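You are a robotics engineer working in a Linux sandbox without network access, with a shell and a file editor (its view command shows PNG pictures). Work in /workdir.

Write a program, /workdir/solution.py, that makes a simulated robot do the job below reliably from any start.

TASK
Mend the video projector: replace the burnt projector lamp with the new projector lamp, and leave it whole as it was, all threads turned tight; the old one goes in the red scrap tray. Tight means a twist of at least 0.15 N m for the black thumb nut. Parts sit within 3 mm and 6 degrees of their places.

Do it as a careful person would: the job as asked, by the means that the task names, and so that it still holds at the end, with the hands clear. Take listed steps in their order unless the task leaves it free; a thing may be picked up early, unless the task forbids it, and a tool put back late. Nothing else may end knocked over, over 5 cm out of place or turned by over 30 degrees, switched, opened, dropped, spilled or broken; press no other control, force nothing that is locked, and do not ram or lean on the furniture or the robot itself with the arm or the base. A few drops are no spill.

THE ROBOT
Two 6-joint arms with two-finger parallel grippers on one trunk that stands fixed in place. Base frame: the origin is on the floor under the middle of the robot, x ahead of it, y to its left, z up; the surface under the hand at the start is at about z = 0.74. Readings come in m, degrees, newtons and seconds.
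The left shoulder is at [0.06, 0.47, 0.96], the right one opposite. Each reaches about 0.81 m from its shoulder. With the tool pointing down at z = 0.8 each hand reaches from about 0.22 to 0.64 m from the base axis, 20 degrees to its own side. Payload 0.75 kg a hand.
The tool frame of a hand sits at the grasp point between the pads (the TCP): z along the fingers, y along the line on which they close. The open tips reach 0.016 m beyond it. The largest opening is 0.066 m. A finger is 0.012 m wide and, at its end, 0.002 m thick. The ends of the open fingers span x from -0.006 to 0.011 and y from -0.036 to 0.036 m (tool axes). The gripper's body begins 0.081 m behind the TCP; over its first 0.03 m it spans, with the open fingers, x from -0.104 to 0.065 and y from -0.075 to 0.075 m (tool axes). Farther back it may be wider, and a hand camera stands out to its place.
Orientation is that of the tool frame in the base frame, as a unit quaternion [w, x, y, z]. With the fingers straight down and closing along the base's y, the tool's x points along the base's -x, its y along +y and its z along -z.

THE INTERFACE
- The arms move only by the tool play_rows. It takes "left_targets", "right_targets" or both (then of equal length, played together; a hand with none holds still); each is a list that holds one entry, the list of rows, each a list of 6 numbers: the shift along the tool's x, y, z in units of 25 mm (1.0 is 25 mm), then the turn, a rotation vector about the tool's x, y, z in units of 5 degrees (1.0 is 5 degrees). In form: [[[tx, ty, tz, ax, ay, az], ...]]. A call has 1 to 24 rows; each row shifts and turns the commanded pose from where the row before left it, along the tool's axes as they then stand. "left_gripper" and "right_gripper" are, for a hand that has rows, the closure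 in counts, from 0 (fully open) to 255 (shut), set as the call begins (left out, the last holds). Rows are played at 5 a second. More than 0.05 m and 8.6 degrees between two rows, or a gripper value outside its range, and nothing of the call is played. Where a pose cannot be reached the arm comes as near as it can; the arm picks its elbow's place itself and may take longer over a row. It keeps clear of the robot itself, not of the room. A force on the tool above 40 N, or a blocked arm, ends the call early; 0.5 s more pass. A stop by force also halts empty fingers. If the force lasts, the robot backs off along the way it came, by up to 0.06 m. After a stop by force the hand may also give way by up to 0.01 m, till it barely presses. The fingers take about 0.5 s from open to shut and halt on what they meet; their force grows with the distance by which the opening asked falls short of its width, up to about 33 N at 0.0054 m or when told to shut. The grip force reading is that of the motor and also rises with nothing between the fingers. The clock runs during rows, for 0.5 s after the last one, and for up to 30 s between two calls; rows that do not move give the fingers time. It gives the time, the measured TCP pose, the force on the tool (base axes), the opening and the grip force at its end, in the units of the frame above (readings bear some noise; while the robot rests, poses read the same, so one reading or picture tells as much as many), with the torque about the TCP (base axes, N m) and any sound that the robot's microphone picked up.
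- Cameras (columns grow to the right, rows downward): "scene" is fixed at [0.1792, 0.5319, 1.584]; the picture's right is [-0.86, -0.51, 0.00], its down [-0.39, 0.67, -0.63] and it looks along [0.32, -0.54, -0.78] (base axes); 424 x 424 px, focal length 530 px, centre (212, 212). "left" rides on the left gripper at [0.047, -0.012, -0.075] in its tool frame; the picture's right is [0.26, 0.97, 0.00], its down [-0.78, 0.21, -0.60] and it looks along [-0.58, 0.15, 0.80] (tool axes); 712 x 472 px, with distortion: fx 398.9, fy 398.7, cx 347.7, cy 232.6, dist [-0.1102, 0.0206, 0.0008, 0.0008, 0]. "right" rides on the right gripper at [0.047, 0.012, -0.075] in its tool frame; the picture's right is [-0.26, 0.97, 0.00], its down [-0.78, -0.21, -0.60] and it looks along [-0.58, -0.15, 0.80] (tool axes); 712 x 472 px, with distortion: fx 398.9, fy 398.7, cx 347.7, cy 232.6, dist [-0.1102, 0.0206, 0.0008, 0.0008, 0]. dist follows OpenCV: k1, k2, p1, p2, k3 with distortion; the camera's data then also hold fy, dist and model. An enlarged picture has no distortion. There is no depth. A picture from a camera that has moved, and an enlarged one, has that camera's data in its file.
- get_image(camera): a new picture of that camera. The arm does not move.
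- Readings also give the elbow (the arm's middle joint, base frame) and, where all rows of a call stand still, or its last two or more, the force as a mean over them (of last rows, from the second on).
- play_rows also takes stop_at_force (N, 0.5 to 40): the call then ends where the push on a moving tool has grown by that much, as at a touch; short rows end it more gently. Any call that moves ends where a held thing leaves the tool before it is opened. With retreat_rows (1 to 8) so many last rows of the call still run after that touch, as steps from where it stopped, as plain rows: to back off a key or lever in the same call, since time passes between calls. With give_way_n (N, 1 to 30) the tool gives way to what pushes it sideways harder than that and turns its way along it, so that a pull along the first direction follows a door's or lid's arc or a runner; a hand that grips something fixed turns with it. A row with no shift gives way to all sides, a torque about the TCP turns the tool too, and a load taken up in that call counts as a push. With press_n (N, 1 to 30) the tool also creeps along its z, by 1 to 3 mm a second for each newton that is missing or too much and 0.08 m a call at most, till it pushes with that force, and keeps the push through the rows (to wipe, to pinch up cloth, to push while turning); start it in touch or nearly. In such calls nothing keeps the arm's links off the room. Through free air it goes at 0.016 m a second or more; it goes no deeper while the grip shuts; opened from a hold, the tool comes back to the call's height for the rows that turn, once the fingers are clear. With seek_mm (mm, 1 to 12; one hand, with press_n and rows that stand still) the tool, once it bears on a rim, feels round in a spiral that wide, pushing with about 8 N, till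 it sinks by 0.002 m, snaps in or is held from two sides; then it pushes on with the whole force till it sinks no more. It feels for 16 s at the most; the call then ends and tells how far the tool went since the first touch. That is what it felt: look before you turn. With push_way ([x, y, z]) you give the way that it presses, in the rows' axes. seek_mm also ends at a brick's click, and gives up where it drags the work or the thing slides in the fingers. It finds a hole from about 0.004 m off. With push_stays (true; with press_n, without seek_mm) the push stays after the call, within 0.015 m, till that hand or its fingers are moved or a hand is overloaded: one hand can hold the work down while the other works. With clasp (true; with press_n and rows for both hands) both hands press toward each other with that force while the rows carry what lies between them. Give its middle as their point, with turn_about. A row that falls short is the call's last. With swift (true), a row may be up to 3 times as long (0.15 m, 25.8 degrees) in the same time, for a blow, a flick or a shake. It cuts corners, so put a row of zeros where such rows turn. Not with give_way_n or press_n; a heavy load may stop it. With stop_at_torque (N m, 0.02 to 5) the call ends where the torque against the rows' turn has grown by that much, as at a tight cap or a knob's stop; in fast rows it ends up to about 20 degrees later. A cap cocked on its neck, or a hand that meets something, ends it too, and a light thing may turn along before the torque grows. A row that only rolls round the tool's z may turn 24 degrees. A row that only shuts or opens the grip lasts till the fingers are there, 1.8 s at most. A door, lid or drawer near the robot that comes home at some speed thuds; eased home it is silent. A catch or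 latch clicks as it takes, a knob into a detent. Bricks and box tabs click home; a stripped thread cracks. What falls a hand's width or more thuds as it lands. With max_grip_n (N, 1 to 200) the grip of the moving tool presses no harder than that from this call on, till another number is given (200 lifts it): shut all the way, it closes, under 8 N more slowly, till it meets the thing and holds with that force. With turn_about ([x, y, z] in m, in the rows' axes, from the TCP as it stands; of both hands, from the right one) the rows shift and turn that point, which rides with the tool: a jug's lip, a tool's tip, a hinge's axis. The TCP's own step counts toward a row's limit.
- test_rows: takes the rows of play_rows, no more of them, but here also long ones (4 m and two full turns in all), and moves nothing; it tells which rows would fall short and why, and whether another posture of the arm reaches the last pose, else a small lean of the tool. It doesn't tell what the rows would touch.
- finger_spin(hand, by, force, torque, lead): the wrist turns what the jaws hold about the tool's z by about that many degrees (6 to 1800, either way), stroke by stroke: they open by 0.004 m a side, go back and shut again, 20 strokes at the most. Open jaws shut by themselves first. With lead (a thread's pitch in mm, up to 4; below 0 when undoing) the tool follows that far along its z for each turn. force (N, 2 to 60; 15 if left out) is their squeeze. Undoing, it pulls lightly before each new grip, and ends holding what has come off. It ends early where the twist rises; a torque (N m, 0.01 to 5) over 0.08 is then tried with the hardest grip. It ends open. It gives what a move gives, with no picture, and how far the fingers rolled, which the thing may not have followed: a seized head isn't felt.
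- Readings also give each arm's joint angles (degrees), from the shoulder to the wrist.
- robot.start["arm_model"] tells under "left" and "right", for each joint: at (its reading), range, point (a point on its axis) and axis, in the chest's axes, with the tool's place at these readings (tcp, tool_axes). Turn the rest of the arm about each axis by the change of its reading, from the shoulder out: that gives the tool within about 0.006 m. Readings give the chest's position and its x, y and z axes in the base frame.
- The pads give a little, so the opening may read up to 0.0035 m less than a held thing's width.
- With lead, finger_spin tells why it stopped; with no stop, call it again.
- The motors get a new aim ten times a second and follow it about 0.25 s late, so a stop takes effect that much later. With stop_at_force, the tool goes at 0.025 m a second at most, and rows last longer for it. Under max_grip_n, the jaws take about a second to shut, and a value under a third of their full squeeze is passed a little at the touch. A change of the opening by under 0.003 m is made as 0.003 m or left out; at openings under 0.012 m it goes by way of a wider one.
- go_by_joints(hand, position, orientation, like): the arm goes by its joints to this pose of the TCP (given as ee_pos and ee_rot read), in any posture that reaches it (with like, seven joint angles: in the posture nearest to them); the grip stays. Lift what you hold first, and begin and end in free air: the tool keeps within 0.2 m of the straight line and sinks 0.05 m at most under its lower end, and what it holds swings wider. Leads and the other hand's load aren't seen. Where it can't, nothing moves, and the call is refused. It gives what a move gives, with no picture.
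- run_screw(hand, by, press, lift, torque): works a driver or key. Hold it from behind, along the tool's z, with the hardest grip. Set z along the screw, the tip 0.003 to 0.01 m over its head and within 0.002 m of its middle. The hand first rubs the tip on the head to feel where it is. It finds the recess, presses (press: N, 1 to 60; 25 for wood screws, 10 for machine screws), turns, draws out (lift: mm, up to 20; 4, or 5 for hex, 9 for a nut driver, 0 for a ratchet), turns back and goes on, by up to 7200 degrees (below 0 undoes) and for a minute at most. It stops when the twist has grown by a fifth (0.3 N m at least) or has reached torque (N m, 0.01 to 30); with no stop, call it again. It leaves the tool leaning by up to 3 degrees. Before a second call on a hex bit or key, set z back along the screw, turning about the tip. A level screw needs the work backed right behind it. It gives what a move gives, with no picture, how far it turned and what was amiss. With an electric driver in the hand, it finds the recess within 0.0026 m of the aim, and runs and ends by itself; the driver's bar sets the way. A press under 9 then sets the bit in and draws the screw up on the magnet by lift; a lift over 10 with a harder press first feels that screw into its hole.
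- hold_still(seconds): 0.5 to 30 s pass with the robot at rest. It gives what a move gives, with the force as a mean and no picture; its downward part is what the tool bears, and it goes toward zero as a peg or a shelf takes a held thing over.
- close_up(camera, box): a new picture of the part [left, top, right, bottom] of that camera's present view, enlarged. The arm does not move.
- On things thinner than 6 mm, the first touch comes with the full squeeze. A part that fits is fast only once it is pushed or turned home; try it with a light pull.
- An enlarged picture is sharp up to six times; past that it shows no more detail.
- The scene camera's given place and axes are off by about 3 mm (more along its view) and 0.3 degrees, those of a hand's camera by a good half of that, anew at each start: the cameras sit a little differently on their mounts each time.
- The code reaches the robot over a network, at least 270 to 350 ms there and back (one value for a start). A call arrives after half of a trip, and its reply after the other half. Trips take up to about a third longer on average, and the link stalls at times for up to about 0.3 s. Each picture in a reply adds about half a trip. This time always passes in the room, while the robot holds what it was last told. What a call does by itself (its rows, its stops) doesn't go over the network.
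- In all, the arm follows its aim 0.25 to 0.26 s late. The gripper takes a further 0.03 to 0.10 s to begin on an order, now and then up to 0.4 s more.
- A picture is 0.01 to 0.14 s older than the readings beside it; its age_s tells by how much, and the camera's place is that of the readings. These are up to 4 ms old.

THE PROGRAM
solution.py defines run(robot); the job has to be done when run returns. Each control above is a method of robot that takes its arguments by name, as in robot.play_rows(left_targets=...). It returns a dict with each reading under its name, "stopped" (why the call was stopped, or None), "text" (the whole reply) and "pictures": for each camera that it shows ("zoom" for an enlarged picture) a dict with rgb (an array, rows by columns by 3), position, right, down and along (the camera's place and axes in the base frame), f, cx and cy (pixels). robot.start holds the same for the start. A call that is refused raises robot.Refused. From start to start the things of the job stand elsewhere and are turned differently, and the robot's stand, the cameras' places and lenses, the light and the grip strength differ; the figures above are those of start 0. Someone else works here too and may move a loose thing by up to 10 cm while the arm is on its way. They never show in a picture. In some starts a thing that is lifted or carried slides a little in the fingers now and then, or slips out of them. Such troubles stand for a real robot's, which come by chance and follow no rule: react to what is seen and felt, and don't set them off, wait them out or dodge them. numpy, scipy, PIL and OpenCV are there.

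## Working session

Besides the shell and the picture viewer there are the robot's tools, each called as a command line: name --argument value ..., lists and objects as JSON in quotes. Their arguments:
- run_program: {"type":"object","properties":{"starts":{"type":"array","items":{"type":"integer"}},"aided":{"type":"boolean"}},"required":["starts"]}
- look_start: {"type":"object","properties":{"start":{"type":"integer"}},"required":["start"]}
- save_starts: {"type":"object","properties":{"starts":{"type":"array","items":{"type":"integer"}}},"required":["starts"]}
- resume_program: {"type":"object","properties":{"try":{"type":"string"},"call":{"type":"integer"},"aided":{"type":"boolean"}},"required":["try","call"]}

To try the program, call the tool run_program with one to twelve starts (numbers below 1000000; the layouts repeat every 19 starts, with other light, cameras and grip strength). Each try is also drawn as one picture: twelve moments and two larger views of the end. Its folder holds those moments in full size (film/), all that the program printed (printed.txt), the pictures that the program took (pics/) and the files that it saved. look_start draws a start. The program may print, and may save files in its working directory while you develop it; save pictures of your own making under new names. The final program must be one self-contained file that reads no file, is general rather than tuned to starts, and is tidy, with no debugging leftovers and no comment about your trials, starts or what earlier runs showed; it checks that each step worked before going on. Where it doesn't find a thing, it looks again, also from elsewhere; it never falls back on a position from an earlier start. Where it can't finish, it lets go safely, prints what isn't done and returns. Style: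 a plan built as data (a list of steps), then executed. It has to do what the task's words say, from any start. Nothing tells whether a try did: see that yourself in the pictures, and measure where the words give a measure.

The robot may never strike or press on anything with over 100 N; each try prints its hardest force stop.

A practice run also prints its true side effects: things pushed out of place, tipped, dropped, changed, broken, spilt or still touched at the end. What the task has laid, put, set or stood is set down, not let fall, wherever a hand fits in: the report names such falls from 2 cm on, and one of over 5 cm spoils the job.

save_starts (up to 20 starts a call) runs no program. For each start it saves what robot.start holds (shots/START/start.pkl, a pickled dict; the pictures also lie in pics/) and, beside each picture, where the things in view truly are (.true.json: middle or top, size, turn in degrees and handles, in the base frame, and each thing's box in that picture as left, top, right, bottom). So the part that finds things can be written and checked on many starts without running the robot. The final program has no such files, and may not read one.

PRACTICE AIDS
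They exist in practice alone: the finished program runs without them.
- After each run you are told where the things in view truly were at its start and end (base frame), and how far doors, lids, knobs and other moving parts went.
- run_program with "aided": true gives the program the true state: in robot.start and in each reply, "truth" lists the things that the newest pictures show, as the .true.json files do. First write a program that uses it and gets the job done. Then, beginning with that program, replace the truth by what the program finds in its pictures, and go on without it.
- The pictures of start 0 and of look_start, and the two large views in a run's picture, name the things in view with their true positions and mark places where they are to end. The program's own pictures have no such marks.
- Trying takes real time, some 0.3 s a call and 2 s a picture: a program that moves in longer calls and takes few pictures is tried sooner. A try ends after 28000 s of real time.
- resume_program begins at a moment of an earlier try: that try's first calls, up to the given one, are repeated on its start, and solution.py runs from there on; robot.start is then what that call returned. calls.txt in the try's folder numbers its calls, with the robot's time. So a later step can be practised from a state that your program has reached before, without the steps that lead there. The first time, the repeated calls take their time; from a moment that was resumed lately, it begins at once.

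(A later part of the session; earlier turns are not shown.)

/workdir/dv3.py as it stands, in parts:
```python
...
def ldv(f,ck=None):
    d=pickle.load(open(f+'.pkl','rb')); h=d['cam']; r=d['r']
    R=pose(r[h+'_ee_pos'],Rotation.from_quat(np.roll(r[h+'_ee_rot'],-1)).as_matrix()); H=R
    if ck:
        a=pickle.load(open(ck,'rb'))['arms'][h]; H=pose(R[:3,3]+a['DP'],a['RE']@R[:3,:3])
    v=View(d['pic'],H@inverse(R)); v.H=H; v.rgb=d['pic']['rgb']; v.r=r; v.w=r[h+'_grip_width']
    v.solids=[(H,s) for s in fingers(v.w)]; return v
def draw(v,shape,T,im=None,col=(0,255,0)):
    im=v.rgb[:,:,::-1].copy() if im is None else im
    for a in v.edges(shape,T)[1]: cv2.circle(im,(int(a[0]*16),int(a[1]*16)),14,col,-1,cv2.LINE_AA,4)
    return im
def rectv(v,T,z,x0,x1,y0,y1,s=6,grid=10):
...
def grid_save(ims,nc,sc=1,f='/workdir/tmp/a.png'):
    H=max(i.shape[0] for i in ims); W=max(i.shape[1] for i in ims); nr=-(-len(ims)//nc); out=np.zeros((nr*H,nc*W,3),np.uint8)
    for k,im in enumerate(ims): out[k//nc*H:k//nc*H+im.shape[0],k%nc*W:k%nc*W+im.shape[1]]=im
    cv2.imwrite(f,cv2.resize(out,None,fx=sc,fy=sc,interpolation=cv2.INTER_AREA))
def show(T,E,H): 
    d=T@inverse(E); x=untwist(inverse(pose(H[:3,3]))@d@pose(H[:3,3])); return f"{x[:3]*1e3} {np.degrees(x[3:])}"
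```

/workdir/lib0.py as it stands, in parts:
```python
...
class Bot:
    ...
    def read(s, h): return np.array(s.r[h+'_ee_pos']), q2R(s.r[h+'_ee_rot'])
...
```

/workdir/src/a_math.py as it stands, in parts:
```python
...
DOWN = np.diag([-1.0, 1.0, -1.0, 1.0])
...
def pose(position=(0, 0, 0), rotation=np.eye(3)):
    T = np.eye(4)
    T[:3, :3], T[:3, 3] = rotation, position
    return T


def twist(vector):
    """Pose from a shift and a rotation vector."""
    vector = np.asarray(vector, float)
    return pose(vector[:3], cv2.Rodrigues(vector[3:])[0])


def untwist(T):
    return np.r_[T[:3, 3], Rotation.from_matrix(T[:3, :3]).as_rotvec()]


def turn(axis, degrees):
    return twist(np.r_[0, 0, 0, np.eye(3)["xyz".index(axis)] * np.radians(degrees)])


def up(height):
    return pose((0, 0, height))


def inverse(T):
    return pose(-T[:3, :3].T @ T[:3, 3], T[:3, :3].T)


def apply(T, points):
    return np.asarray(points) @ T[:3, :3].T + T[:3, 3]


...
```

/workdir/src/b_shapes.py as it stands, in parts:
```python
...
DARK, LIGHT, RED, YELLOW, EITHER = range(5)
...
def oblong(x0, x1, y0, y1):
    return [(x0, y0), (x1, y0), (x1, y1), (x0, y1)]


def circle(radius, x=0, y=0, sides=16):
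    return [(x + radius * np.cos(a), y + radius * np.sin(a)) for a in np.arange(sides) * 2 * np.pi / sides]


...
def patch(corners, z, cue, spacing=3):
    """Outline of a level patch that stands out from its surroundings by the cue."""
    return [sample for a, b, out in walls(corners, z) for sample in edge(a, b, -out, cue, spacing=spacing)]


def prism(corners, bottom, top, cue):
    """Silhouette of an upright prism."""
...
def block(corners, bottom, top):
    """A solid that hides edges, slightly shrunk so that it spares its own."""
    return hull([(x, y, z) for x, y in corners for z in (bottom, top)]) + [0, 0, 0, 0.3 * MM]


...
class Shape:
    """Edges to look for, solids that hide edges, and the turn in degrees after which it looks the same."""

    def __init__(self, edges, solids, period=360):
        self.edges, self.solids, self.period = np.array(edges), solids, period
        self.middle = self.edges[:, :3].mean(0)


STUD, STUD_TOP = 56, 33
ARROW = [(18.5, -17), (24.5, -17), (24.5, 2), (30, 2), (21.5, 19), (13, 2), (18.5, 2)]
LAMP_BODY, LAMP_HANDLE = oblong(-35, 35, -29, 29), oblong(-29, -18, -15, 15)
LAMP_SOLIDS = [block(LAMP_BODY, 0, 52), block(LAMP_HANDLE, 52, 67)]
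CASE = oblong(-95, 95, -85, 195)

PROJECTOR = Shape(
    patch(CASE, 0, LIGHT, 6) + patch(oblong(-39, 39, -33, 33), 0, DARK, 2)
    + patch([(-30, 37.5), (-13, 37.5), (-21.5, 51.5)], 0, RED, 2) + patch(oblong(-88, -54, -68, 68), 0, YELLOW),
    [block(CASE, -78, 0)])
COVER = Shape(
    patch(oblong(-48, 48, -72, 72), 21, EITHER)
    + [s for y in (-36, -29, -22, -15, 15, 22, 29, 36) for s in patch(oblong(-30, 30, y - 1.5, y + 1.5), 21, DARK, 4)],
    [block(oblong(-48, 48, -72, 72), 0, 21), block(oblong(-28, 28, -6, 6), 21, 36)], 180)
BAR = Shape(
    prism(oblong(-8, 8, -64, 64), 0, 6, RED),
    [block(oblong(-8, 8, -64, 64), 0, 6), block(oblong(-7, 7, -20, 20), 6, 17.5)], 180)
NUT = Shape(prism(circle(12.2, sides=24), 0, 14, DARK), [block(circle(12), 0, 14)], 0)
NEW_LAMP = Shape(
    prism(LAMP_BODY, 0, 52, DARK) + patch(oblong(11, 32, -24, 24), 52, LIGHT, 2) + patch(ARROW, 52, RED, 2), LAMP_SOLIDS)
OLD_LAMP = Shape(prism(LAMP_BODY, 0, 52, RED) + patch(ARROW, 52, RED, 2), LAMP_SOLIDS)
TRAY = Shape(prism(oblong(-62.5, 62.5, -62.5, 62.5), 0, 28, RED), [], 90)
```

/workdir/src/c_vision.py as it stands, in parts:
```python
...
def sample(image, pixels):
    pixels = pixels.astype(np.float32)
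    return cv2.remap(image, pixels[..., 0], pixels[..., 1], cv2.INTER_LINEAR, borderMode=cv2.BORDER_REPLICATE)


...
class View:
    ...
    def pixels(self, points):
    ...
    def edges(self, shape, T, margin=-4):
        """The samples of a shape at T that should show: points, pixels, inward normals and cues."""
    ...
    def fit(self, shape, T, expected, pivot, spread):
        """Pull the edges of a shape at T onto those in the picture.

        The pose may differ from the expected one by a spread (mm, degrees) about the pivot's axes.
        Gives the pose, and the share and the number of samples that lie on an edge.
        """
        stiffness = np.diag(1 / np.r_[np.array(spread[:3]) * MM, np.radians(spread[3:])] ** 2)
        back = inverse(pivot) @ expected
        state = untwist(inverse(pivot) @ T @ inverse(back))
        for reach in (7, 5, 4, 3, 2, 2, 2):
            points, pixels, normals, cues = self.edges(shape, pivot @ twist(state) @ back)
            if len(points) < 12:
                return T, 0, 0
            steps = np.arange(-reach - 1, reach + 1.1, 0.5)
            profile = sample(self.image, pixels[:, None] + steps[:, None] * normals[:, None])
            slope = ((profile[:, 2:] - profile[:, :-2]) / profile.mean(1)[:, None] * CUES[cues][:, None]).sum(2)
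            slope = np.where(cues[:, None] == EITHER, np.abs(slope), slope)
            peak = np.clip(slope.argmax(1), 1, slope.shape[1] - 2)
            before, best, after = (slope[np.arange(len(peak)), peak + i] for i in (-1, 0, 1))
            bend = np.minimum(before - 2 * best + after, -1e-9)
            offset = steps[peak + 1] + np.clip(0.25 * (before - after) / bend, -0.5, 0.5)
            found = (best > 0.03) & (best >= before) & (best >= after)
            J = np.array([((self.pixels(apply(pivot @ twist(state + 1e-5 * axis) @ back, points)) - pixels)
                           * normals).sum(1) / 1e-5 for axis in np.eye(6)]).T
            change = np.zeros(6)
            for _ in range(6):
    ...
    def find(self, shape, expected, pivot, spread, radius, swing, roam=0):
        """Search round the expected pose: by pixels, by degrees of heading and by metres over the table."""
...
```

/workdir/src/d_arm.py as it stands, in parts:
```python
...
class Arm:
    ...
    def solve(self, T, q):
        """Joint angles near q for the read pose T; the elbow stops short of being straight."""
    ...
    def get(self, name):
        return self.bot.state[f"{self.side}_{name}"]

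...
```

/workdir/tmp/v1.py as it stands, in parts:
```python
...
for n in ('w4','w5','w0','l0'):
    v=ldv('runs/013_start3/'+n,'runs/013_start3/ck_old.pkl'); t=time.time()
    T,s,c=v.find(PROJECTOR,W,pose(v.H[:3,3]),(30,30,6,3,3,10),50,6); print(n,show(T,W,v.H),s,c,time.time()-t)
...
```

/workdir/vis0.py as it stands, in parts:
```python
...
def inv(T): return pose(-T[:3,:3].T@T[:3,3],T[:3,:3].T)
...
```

View /workdir/tmp/a.png

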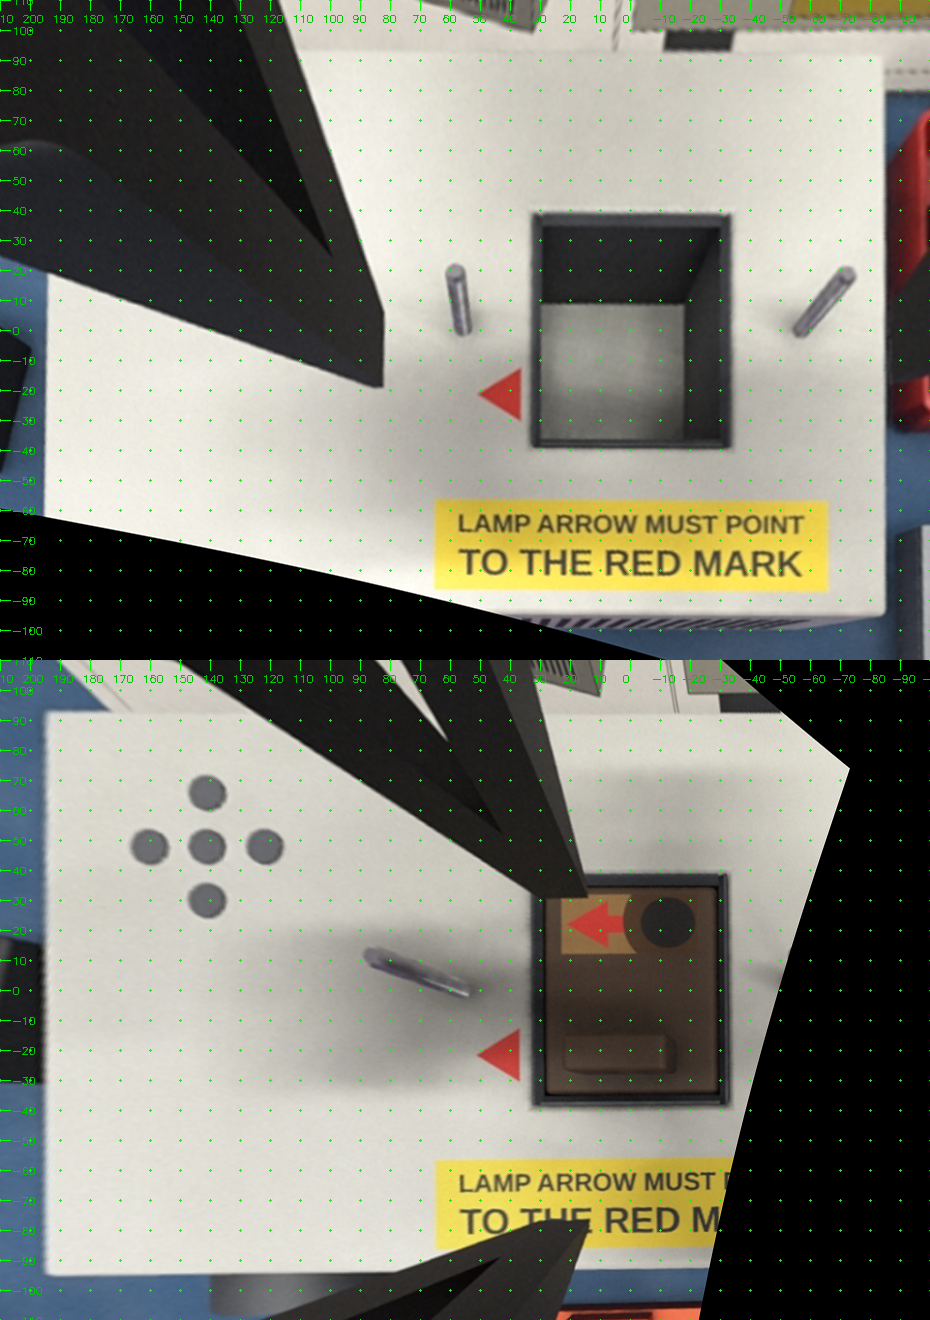

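```bash
cd /workdir && cat > bundle.py <<'E'
exec(open('/workdir/dv3.py').read())
import functools
def measure(v,pixels,normals,cues,reach):
    steps=np.arange(-reach-1,reach+1.1,0.5); profile=sample(v.image,pixels[:,None]+steps[:,None]*normals[:,None])
    slope=((profile[:,2:]-profile[:,:-2])/profile.mean(1)[:,None]*CUES[cues][:,None]).sum(2); slope=np.where(cues[:,None]==EITHER,np.abs(slope),slope)
    peak=np.clip(slope.argmax(1),1,slope.shape[1]-2); a,b,c=(slope[np.arange(len(peak)),peak+i] for i in (-1,0,1))
    return steps[peak+1]+np.clip(0.25*(a-c)/np.minimum(a-2*b+c,-1e-9),-.5,.5),(b>0.03)&(b>=a)&(b>=c)
def bundle(make,p0,sig,views,Ts,psig=(30,30,10,2,2,10)):
    names=list(p0); x0=np.array([p0[k] for k in names],float); x=x0.copy(); n=len(x); S=np.array([sig.get(k,3) for k in names]); T0=list(Ts); Ts=list(Ts)
    for reach in (6,4,3,2,2,2):
        sh=make(**dict(zip(names,x))); D=[]
        for i in range(n):
            y=x.copy(); y[i]+=1e-5; e=make(**dict(zip(names,y))).edges
            if len(e)!=len(sh.edges): y[i]-=2e-5; D.append(-(make(**dict(zip(names,y))).edges[:,:3]-sh.edges[:,:3])/1e-5)
            else: D.append((e[:,:3]-sh.edges[:,:3])/1e-5)
        idx={tuple(p):i for i,p in reversed(list(enumerate(sh.edges[:,:3])))}
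        J=[];r=[];f=[];vi=[]
        for k,(v,T) in enumerate(zip(views,Ts)):
            P,u,nn,c=v.edges(sh,T); I=[idx[tuple(p)] for p in P]; o,ok=measure(v,u,nn,c,reach); j=np.zeros((len(P),n+6*len(views)))
            for i in range(n): j[:,i]=((v.pixels(apply(T,P+D[i][I]*1e-2))-u)*nn).sum(1)/1e-2
            for i in range(6): j[:,n+6*k+i]=((v.pixels(apply(T@twist(np.eye(6)[i]*1e-5),P))-u)*nn).sum(1)/1e-5
            J.append(j); r.append(o); f.append(ok); vi+=[k]*len(P)
        J=np.vstack(J); r=np.concatenate(r); f=np.concatenate(f); d=np.zeros(J.shape[1]); vi=np.array(vi)
        K=np.r_[1/S**2,np.tile(1/np.r_[np.array(psig[:3])*1e-3,np.radians(psig[3:])]**2,len(views))]; s0=np.r_[x-x0,np.concatenate([untwist(inverse(a)@b) for a,b in zip(T0,Ts)])]
        for _ in range(8):
            w=f/(1+((r-J@d)/(0.2*reach+0.1))**2); H=J.T@(J*w[:,None])+np.diag(K); d=np.linalg.solve(H,J.T@(w*r)-K*s0)
        x+=d[:n]; Ts=[T@twist(d[n+6*k:n+6*k+6]) for k,T in enumerate(Ts)]
    sd=np.sqrt(np.diag(np.linalg.inv(H)))[:n]; e=np.abs(r-J@d)
    print(' '.join(f'{k}={a:.2f}({b:.2f})' for k,a,b in zip(names,x,sd))); print('inl',[round(float((f&(e<1.2))[vi==k].mean()),2) for k in range(len(views))],'med',np.median(e[f]))
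    return make(**dict(zip(names,x))),Ts
E
cat > tmp/v2.py <<'E'
exec(open('bundle.py').read())
def make(x0,x1,y0,y1,rx,ry,m0,m1,my,mt,l0,l1,ly0,ly1,bx,by,dx,dy,br,bz):
    return Shape(patch(oblong(x0,x1,y0,y1),0,LIGHT,6)+patch(oblong(-rx,rx,-ry,ry),0,DARK,2)+patch([(m0,my),(m1,my),((m0+m1)/2,mt)],0,RED,2)+patch(oblong(l0,l1,ly0,ly1),0,YELLOW)
      +[s for a,b in ((0,0),(dx,0),(-dx,0),(0,dy),(0,-dy)) for s in patch(circle(br,bx+a,by+b),bz,DARK)],[])
p=dict(x0=-94,x1=93,y0=-85,y1=195,rx=39,ry=33,m0=-30,m1=-13,my=37,mt=51,l0=-86,l1=-56.5,ly0=-65,ly1=65,bx=48,by=141,dx=18,dy=19,br=6.3,bz=0)
W=pose((0.447,-0.135,0.83)); V=[];Ts=[]; sh=make(**p)
for n in ('w0','w1','w2','w3','w4','w5','l0'):
    v=ldv('runs/013_start3/'+n,'runs/013_start3/ck_old.pkl'); V.append(v); Ts.append(v.find(sh,W,pose(v.H[:3,3]),(30,30,6,3,3,10),50,6)[0])
sh,Ts=bundle(make,p,dict(y0=0.02,y1=0.02),V,Ts)
for v,T in zip(V,Ts): print(show(T,W,v.H))
ims=[rectv(V[0],Ts[0],33,-12,12,44,68,14,4),rectv(V[0],Ts[0],33,-12,12,-68,-44,14,4),rectv(V[0],Ts[0],0,-12,12,44,68,14,4),rectv(V[0],Ts[0],0,20,44,16,40,14,4)]
for n in ('b0','b1','b2','b3'):
    v=ldv('runs/012_start3/'+n,'runs/012_start3/ck_b.pkl'); T,s,c=v.find(sh,W,pose(v.H[:3,3]),(30,30,6,3,3,10),50,6); print(n,show(T,W,v.H),s,c)
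    if n in('b0','b1'): ims+=[rectv(v,T,6,-12,12,44,68,14,4),rectv(v,T,17.5,-12,12,4,28,14,4)]
grid_save(ims,4)
E
python3 tmp/v2.py
```

```text
x0=-95.76(0.14) x1=94.83(0.20) y0=-85.00(0.02) y1=195.00(0.02) rx=39.88(0.07) ry=33.67(0.04) m0=-30.91(0.19) m1=-12.70(0.17) my=37.17(0.10) mt=51.94(0.25) l0=-87.20(0.12) l1=-57.09(0.09) ly0=-65.45(0.16) ly1=65.69(0.17) bx=49.14(0.44) by=142.09(0.95) dx=18.26(0.15) dy=19.27(0.17) br=6.23(0.06) bz=-0.26(0.70)
inl [0.98, 0.86, 0.87, 0.73, 0.92, 0.99, 0.9] med 0.18367909206623628
[-0.11 -0.41 -2.19] [ 0.   -0.12  0.16]
[-0.28 -0.41 -1.65] [-0.01 -0.35  0.09]
[-0.6   2.15 -1.24] [-0.19 -0.3  -0.02]
[-3.02 -0.67 -1.2 ] [ 0.5  -0.45 -0.17]
[ 0.41 -0.51 -1.66] [0.2  0.17 0.52]
[-0.33  1.99 -1.28] [-0.01 -0.14 -0.19]
[-0.11  2.74 -1.25] [-0.16 -0.21 -0.02]
b0 [-0.09 -0.23 -2.02] [ 0.04 -0.09  0.16] 0.84 168
b1 [-0.17 -0.93 -2.29] [ 0.2  -0.33  0.12] 0.6783625730994152 116
b2 [-0.77  2.33 -1.43] [-0.19 -0.34 -0.01] 0.7971014492753623 275
b3 [-3.32 -0.46 -1.09] [ 0.37 -0.65 -0.07] 0.7466666666666667 168
```

View /workdir/tmp/a.png

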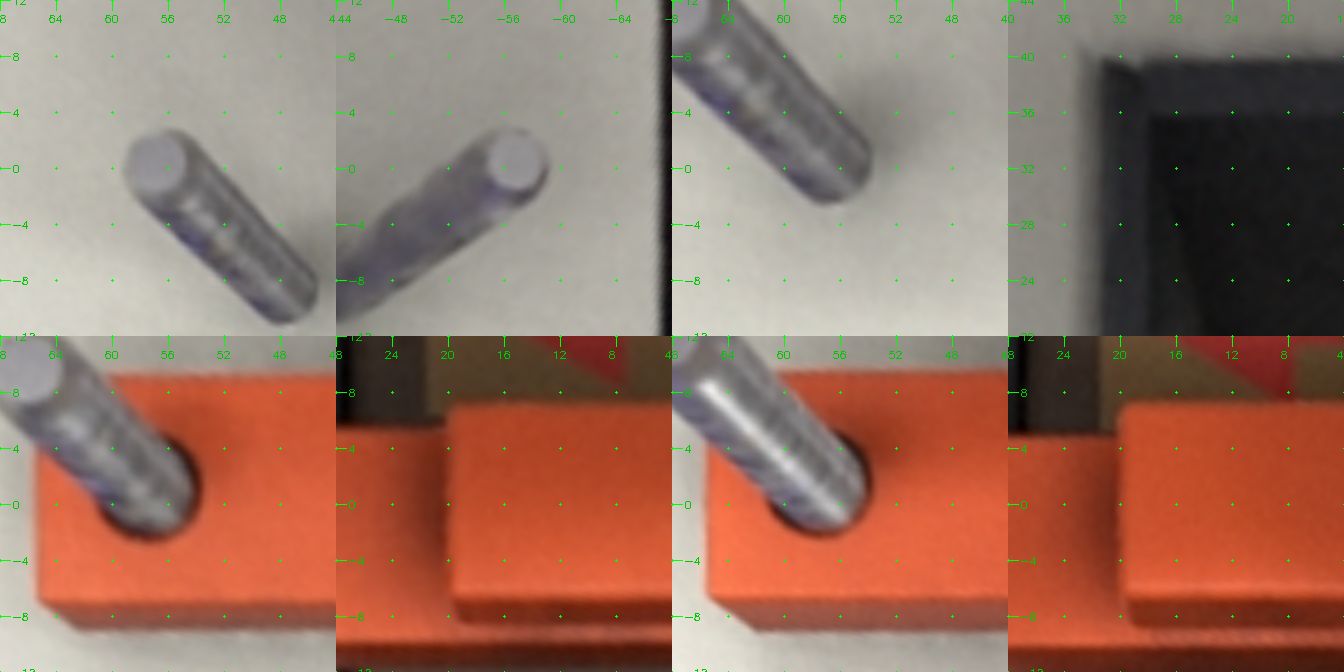

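```bash
cd /workdir && cat > tmp/v2.py <<'E'
exec(open('bundle.py').read())
W=pose((0.447,-0.135,0.83)); S=(30,30,6,3,3,10)
L12=lambda n: ldv('runs/012_start3/'+n,'runs/012_start3/ck_b.pkl'); L13=lambda n: ldv('runs/013_start3/'+n,'runs/013_start3/ck_old.pkl')
def go(make,p,sig,V,E,rad=50,sw=6):
    sh=make(**p); Ts=[v.find(sh,e,pose(v.H[:3,3]),S,rad,sw)[0] for v,e in zip(V,E)]
    sh,Ts=bundle(make,p,sig,V,Ts); print([show(T,e,v.H) for v,T,e in zip(V,Ts,E)]); return sh,Ts
def make(x0,x1,y0,y1,rx,ry,m0,m1,my,mt,l0,l1,ly0,ly1,bx,by,dx,dy,br,sr,sx,sz):
    return Shape(patch(oblong(x0,x1,y0,y1),0,LIGHT,6)+patch(oblong(-rx,rx,-ry,ry),0,DARK,2)+patch([(m0,my),(m1,my),((m0+m1)/2,mt)],0,RED,2)+patch(oblong(l0,l1,ly0,ly1),0,YELLOW)
      +[s for a,b in ((0,0),(dx,0),(-dx,0),(0,dy),(0,-dy)) for s in patch(circle(br,bx+a,by+b),0,DARK)]+prism(circle(sr,sx,56),0,sz,DARK)+prism(circle(sr,sx,-56),0,sz,DARK),[])
p=dict(x0=-95,x1=95,y0=-84.5,y1=194,rx=39.5,ry=33.4,m0=-30.7,m1=-12.6,my=37,mt=51.5,l0=-86.5,l1=-56.6,ly0=-65,ly1=65,bx=48.7,by=141,dx=18,dy=19,br=6.2,sr=3,sx=0,sz=32.5)
V=[L13(n) for n in ('w0','w1','w2','w3','w4','w5','l0')]; PR,TP=go(make,p,{},V,[W]*7)
def make(a,b,h,r,hx,hy,hz):
    return Shape(prism(oblong(-a,a,-b,b),0,h,RED)+patch(circle(r,0,56),h,DARK)+patch(circle(r,0,-56),h,DARK),[block(oblong(-hx,hx,-hy,hy),h,hz)])
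V=[L13(n) for n in ('bar2','putbar')]+[L12(n) for n in ('b0','b1','b2','b3')]
E=[V[0].H@inverse(L13('bar1').H)@W,V[1].H*0+pose((V[1].H[0,3],V[1].H[1,3],0.752))]+[W]*4
B,TB=go(make,dict(a=8,b=64,h=4,r=3.7,hx=7,hy=20,hz=17),{},V,E); ims=[draw(V[0],B,TB[0]),draw(V[1],B,TB[1])]
for v,T in zip(V[2:],TB[2:]): print(untwist(inverse(v.find(PR,W,pose(v.H[:3,3]),S,50,6)[0])@T)*[1e3,1e3,1e3,57.3,57.3,57.3])
def make(a,b,sx,s0,ds,sw,r):
    return Shape(patch(oblong(-a,a,-b,b),21,EITHER)+[s for k in range(4) for g in (-1,1) for s in patch(oblong(-sx,sx,g*(s0+k*ds)-sw,g*(s0+k*ds)+sw),21,DARK,4)]+patch(circle(r,0,56),21,EITHER,1)+patch(circle(r,0,-56),21,EITHER,1),COVER.solids,180)
V=[L12(n) for n in ('c0','c1','c2','putc')]; E=[W,W,V[2].H@inverse(V[1].H)@W,pose((V[3].H[0,3],V[3].H[1,3],0.752))]
C,TC=go(make,dict(a=48,b=72,sx=30,s0=15,ds=7,sw=1.5,r=3.7),{},V,E); ims+=[draw(V[2],C,TC[2]),draw(V[3],C,TC[3])]
grid_save(ims,2)
E
python3 tmp/v2.py
```

```text
x0=-94.65(0.15) x1=93.82(0.18) y0=-84.00(0.13) y1=193.54(0.43) rx=39.45(0.06) ry=33.31(0.04) m0=-30.61(0.19) m1=-12.52(0.16) my=36.79(0.09) mt=51.37(0.25) l0=-86.25(0.12) l1=-56.47(0.09) ly0=-64.81(0.16) ly1=65.08(0.17) bx=48.50(0.15) by=140.48(0.28) dx=18.02(0.12) dy=19.08(0.15) br=6.16(0.06) sr=2.95(0.03) sx=0.39(0.07) sz=31.79(0.20)
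inl [0.94, 0.89, 0.86, 0.75, 0.93, 0.99, 0.88] med 0.19230322308803552
['[-0.76 -0.2  -0.27] [-0.07 -0.17  0.15]', '[-0.82 -0.34 -0.08] [-0.01 -0.33  0.04]', '[-0.8   1.71  0.27] [-0.3  -0.35 -0.07]', '[-2.92 -0.06  0.26] [ 0.41 -0.49 -0.07]', '[-1.18  0.34  0.39] [0.03 0.01 0.49]', '[-1.97  2.17  0.87] [-0.29 -0.11 -0.24]', '[-0.75  2.37  0.32] [-0.27 -0.31 -0.07]']
a=7.75(0.06) b=63.88(0.11) h=9.00(0.33) r=3.84(0.06) hx=7.00(3.00) hy=20.00(3.00) hz=17.00(3.00)
inl [0.65, 1.0, 0.8, 0.71, 0.9, 0.85] med 0.18809419222813503
['[ 0.58 -0.64 -2.99] [ 1.36 -0.13  0.34]', '[6.79 5.73 0.01] [-1.19  0.74 -0.29]', '[ 0.55 -1.02 -0.51] [0.48 0.36 0.31]', '[-3.48 -1.87  2.38] [-0.16 -2.48 -0.02]', '[-0.68 -0.34  2.96] [-0.66 -0.31 -0.04]', '[-1.58  1.71  2.04] [0.28 0.58 0.17]']
[ 0.47 -0.12 -0.34  0.52  0.53  0.18]
[-0.45 -1.38  3.21 -0.3  -2.12 -0.12]
[ 0.23 -2.62  2.86 -0.37  0.06  0.02]
[ 0.26  1.64  1.69 -0.03  1.11  0.2 ]
a=47.76(0.06) b=71.93(0.06) sx=29.85(0.06) s0=15.02(0.02) ds=7.01(0.01) sw=1.49(0.01) r=3.90(0.03)
inl [0.93, 0.85, 0.96, 1.0] med 0.09245860086877344
['[-0.48 -0.26 -0.43] [-0.01 -0.41  0.13]', '[-0.04 -1.17 -0.2 ] [-0.06 -0.4  -0.  ]', '[ 0.2  -0.48  0.48] [ 0.2  -0.64  0.17]', '[ 6.22  3.16 -0.49] [-0.16 -1.09 -0.31]']
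```

View /workdir/tmp/a.png

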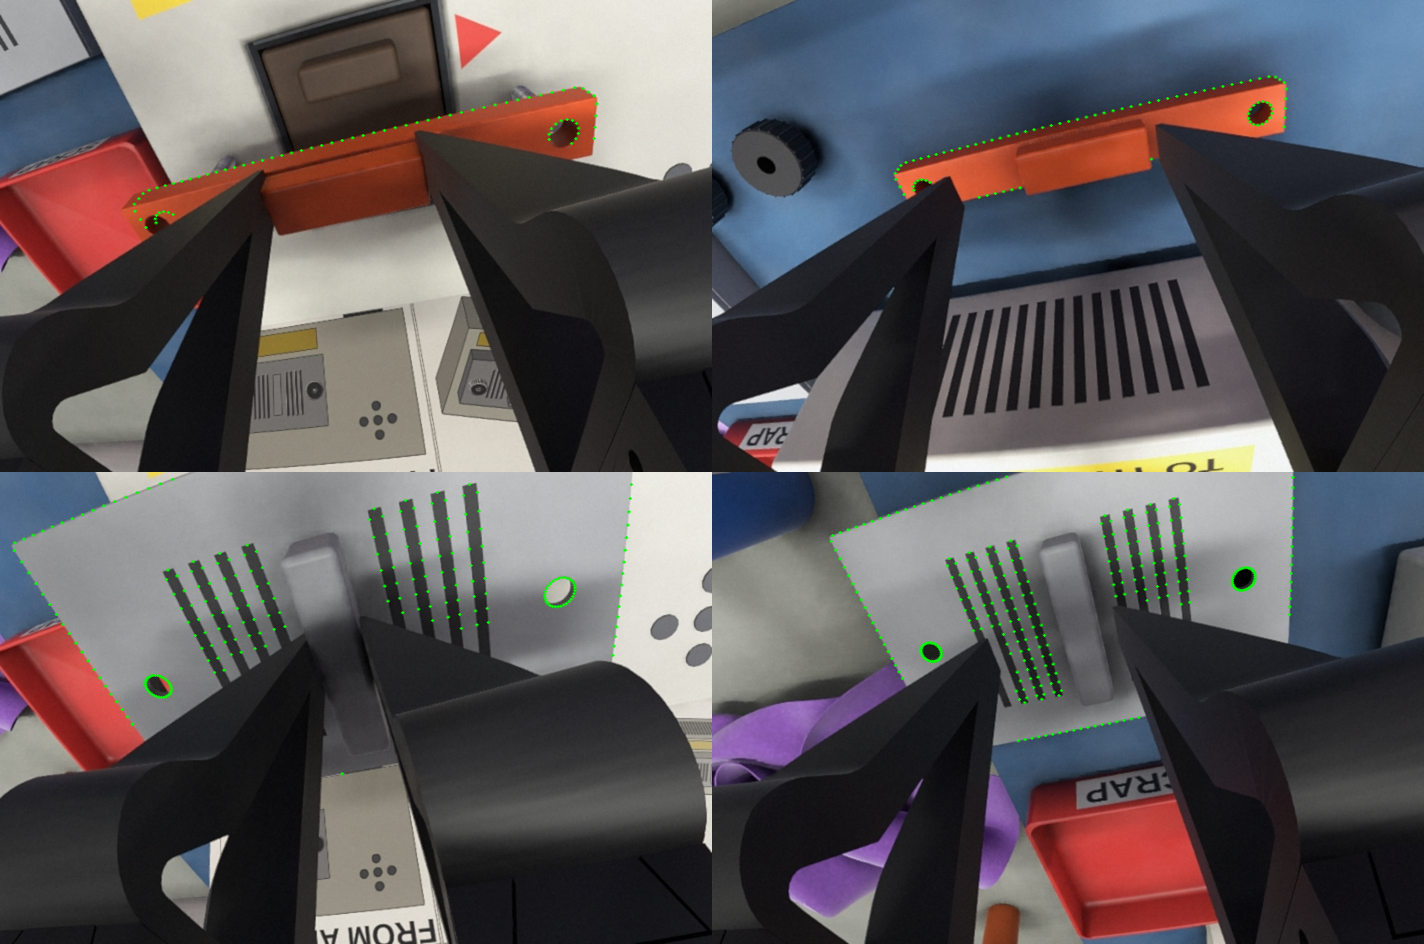

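```bash
cd /workdir && cat > tmp/v3.py <<'E'
s=open('tmp/v2.py').read(); exec(s[:s.index('def make(x0')])
def make(a,b,h,r,hx,hy,hz):
    return Shape(prism(oblong(-a,a,-b,b),0,h,RED)+patch(circle(r,0,56),h,EITHER)+patch(circle(r,0,-56),h,EITHER)+patch(oblong(-hx,hx,-hy,hy),hz,EITHER),[block(oblong(-hx,hx,-hy,hy),h,hz),block(oblong(-a,a,-b,b),0,h)])
V=[L13(n) for n in ('bar2','putbar','bar1')]+[L12(n) for n in ('b0','b1','b2','b3')]
E=[V[0].H@inverse(L13('bar1').H)@W,V[1].H*0+pose((V[1].H[0,3],V[1].H[1,3],0.752))]+[W]*5
B,TB=go(make,dict(a=7.8,b=64,h=8,r=3.8,hx=7,hy=20,hz=17.5),{},V,E); ims=[draw(V[0],B,TB[0]),draw(V[3],B,TB[3])]
def make(a,b,l0,l1,ly,s0,s1,t,n,h0,h1,tip):
    return Shape(prism(oblong(-a,a,-b,b),0,52,DARK)+patch(oblong(l0,l1,-ly,ly),52,LIGHT,2)+patch([(s0,t),(s1,t),(s1,n),(h1,n),((s0+s1)/2,tip),(h0,n),(s0,n)],52,RED,2),LAMP_SOLIDS)
V=[ldv('runs/013_start3/new%d'%i) for i in range(4)]; N=pose((0.457,0.156,0.752))@turn('z',-14+90)
S=(30,30,8,6,6,10); p=dict(a=35,b=29,l0=11,l1=32,ly=24,s0=18.5,s1=24.5,t=-17,n=2,h0=13,h1=30,tip=19)
sh=make(**p); Ts=[v.find(sh,N,pose(v.H[:3,3]),S,70,6)[0] for v in V]; L,TL=bundle(make,p,dict(a=.05,b=.05),V,Ts,(30,30,10,6,6,10)); print([show(T,N,v.H) for v,T in zip(V,TL)])
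ims+=[draw(V[1],L,TL[1]),draw(V[3],L,TL[3])]
ims+=[rectv(V[1],TL[1],67,-40,0,-25,25,9,5),rectv(V[3],TL[3],67,-40,0,-25,25,9,5)]
grid_save(ims,2,0.9)
E
python3 tmp/v3.py
```

```text
a=7.75(0.04) b=63.46(0.10) h=8.98(0.24) r=3.44(0.05) hx=6.84(0.05) hy=19.73(0.10) hz=17.32(0.33)
inl [0.7, 0.93, 0.86, 0.8, 0.81, 0.85, 0.82] med 0.22318189467822658
['[ 1.69 -0.71 -2.38] [1.5  3.54 0.39]', '[5.24 4.71 0.82] [-0.36 -0.74  0.03]', '[-0.62 -0.54  0.27] [ 0.16 -0.46 -0.12]', '[-1.01 -0.17  0.49] [ 0.11 -0.43  0.24]', '[-0.73 -0.74 -0.06] [ 0.11 -0.55  0.09]', '[-3.9  -0.93  6.63] [-1.9  -3.4  -0.16]', '[-4.46  0.45 -4.98] [-2.8  -1.96  0.19]']
a=35.02(0.05) b=28.98(0.04) l0=12.20(0.09) l1=32.61(0.09) ly=23.30(0.07) s0=19.52(0.13) s1=25.23(0.13) t=-17.00(3.00) n=3.83(2.32) h0=12.18(1.37) h1=32.36(1.35) tip=21.26(0.23)
inl [0.84, 0.84, 0.8, 0.8] med 0.20024988362292423
['[-1.46  0.82 -0.37] [-4.61  2.89  2.05]', '[-2.02 -1.61 -0.22] [-3.    2.32  2.77]', '[-1.44 -1.58 -0.62] [-3.4   2.11  3.01]', '[-2.39 -1.43 -0.6 ] [-2.94  1.32  2.73]']
```

View /workdir/tmp/a.png

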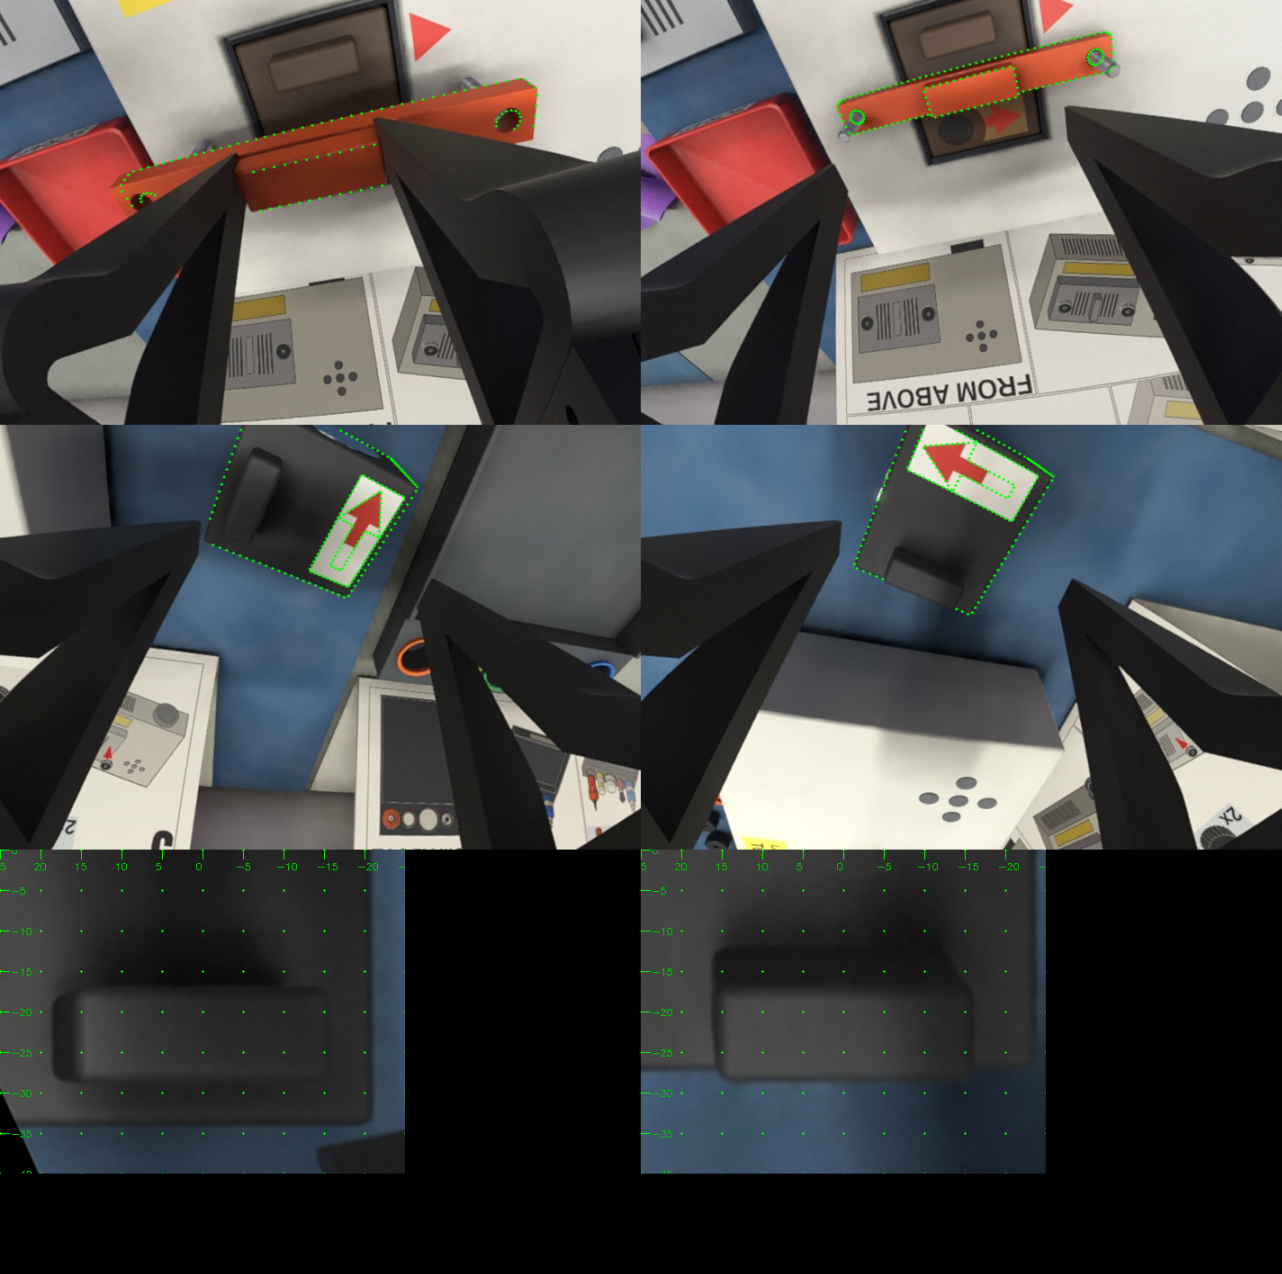

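```bash
cd /workdir && python3 - <<'E'
s=open('src/b_shapes.py').read()
s=s[:s.index('STUD, STUD_TOP')]+'''STUD, STUD_TOP = 56, 33
STUDS = [circle(3, 0, y) for y in (-STUD, STUD)]
HOLES = [circle(3.8, 0, y) for y in (-STUD, STUD)]
CASE = oblong(-94.8, 93.7, -84, 193.5)
BUTTONS = [circle(6.2, 48.3 + x, 140.5 + y) for x, y in ((0, 0), (18, 0), (-18, 0), (0, 19), (0, -19))]
SLOTS = [oblong(-29.9, 29.9, y - 1.5, y + 1.5) for y in (-36, -29, -22, -15, 15, 22, 29, 36)]
LID, STRIP, STRIP_GRIP = oblong(-47.8, 47.8, -72, 72), oblong(-7.8, 7.8, -63.8, 63.8), oblong(-6.9, 6.9, -19.8, 19.8)
ARROW = [(19.5, -6), (25.3, -6), (25.3, 7), (30.4, 7), (22.4, 21), (14.4, 7), (19.5, 7)]
LAMP_BODY = oblong(-35, 35, -29, 29)
LAMP_SOLIDS = [block(LAMP_BODY, 0, 52), block(oblong(-28.5, -17, -15.5, 15.5), 52, 67)]

PROJECTOR = Shape(
    [patch(CASE, 0, LIGHT, 6), patch(oblong(-39.6, 39.3, -33.3, 33.3), 0, DARK, 2),
     patch([(-30.8, 36.8), (-12.7, 36.8), (-21.7, 51.4)], 0, RED, 2), patch(oblong(-86.4, -56.6, -65, 65), 0, YELLOW),
     *(patch(button, 0, DARK) for button in BUTTONS), *(prism(stud, 0, STUD_TOP - 1, EITHER) for stud in STUDS)],
    [block(CASE, -78, 0)])
COVER = Shape(
    [patch(LID, 21, EITHER), *(patch(slot, 21, DARK, 4) for slot in SLOTS), *(patch(hole, 21, EITHER) for hole in HOLES)],
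    [block(LID, 0, 21), block(oblong(-28, 28, -6, 6), 21, 36)], 180)
BAR = Shape(
    [prism(STRIP, 0, 8.5, YELLOW), patch(STRIP_GRIP, 17.4, EITHER), *(patch(hole, 8.5, EITHER) for hole in HOLES)],
    [block(STRIP, 0, 8.5), block(STRIP_GRIP, 8.5, 17.4)], 180)
NUT = Shape([prism(circle(12.2, sides=36), 0, 14, DARK), patch(circle(3.1), 14, EITHER)], [block(circle(12), 0, 14)], 0)
NEW_LAMP = Shape(
    [prism(LAMP_BODY, 0, 52, DARK), patch(oblong(12.2, 32.6, -23.3, 23.3), 52, LIGHT, 2), patch(ARROW, 52, RED, 2)],
    LAMP_SOLIDS)
OLD_LAMP = Shape(
    [prism(LAMP_BODY, 0, 52, EITHER), patch(circle(9.5, 22.4, -12.5), 52, DARK), patch(ARROW, 52, RED, 2)], LAMP_SOLIDS)
TRAY = Shape([prism(oblong(-62.5, 62.5, -62.5, 62.5), 0, 28, RED)], [], 90)
'''
s=s.replace('''    def __init__(self, edges, solids, period=360):
        self.edges, self.solids, self.period = np.array(edges), solids, period''','''    def __init__(self, outlines, solids, period=360):
        self.edges, self.solids, self.period = np.vstack(outlines), solids, period''')
open('src/b_shapes.py','w').write(s)
s=open('src/c_vision.py').read()
s=s.replace("for reach in (7, 5, 4, 3, 2, 2, 2):","for reach in (10, 7, 5, 4, 3, 2, 2):")
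s=s.replace("peak = np.clip(slope.argmax(1), 1, slope.shape[1] - 2)","peak = np.clip((slope / (1 + (steps[1:-1] / reach) ** 2)).argmax(1), 1, slope.shape[1] - 2)")
open('src/c_vision.py','w').write(s)
E
cat > tmp/v4.py <<'E'
s=open('tmp/v2.py').read(); exec(s[:s.index('def go(')])
ims=[]; IH=(4,1,4,2,5,2)
def t(v,shape,E,pv,sp,rad,sw,tag,keep=True):
    t0=time.time(); T,s,c=v.find(shape,E,pv,sp,rad,sw); x=untwist(inverse(pv)@T@inverse(E)@pv); print(tag,x[:3]*1e3,np.degrees(x[3:]),round(s,2),c,round(time.time()-t0,2))
    if keep: ims.append(draw(v,shape,T))
    return T
v=L13('bar2'); t(v,BAR,v.H@inverse(L13('bar1').H)@W,v.H,IH,16,0,'bar held')
v=L13('bar1'); t(v,BAR,W,v.H,IH,16,0,'bar1',False)
v=L13('old2'); LW=W@up(-0.052); t(v,OLD_LAMP,v.H@inverse(L13('old1').H)@LW,v.H,IH,16,0,'old held')
v=L13('l0'); t(v,OLD_LAMP,LW,pose(v.H[:3,3]),S,30,6,'old')
for n in ('nheld','nheld2','mheld','mheld2'):
    v=L12(n); t(v,NUT,v.H@pose((0,0,0.0185))@DOWN,v.H,IH,16,0,n,n[0]=='n')
v=L12('putn'); t(v,NUT,pose((v.H[0,3],v.H[1,3],0.752)),pose(v.H[:3,3]),(30,30,2,1,1,1),40,0,'putn')
v=L12('ns0'); t(v,NUT,W@pose((0,0.056,0.021)),pose(v.H[:3,3]),(30,30,2,1,1,1),40,0,'ns0')
v=L13('w5'); t(v,TRAY,W@pose((0.05,-0.19,-0.078)),pose(v.H[:3,3]),(30,30,2,1,1,10),40,6,'tray')
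v=L13('putold'); t(v,TRAY,W@pose((0.05,-0.19,-0.078)),pose(v.H[:3,3]),(30,30,2,1,1,10),40,6,'tray')
grid_save(ims,3,0.72)
E
python3 tmp/v4.py
```

```text
bar held [-0.37 -0.2  -0.17] [0.7  2.4  0.48] 0.49 49 0.06
bar1 [ 0.56 -0.07 -0.06] [ 0.37 -0.72  0.33] 0.66 65 0.06
old held [-2.35 -0.52  1.65] [ 1.29 -0.63  0.03] 0.64 64 0.06
old [-5.66 -3.01  9.01] [ 2.63 -0.74 -0.12] 0.43 68 0.1
nheld [-2.36 -1.34 -3.13] [ 0.8  -0.44  0.03] 0.34 13 0.08
nheld2 [-3.6  -0.87 -0.04] [ 0.62 -0.95  0.01] 0.39 14 0.08
mheld [-1.4  -1.62 -2.14] [ 0.94  0.7  -0.  ] 0.41 20 0.08
mheld2 [-0.17 -0.84 -0.46] [ 0.6  -1.58  0.01] 0.46 19 0.08
putn [6.07 4.62 1.67] [-0.03 -0.09  0.01] 0.44 27 0.06
ns0 [ 1.28 -0.07  0.07] [ 0.08  0.03 -0.01] 0.44 7 0.04
tray [ 7.35 -0.28 -0.23] [0.08 0.29 0.06] 0.42 39 0.05
tray [ 5.08  3.6  -0.24] [-0.01  0.07  0.33] 0.55 41 0.04
```

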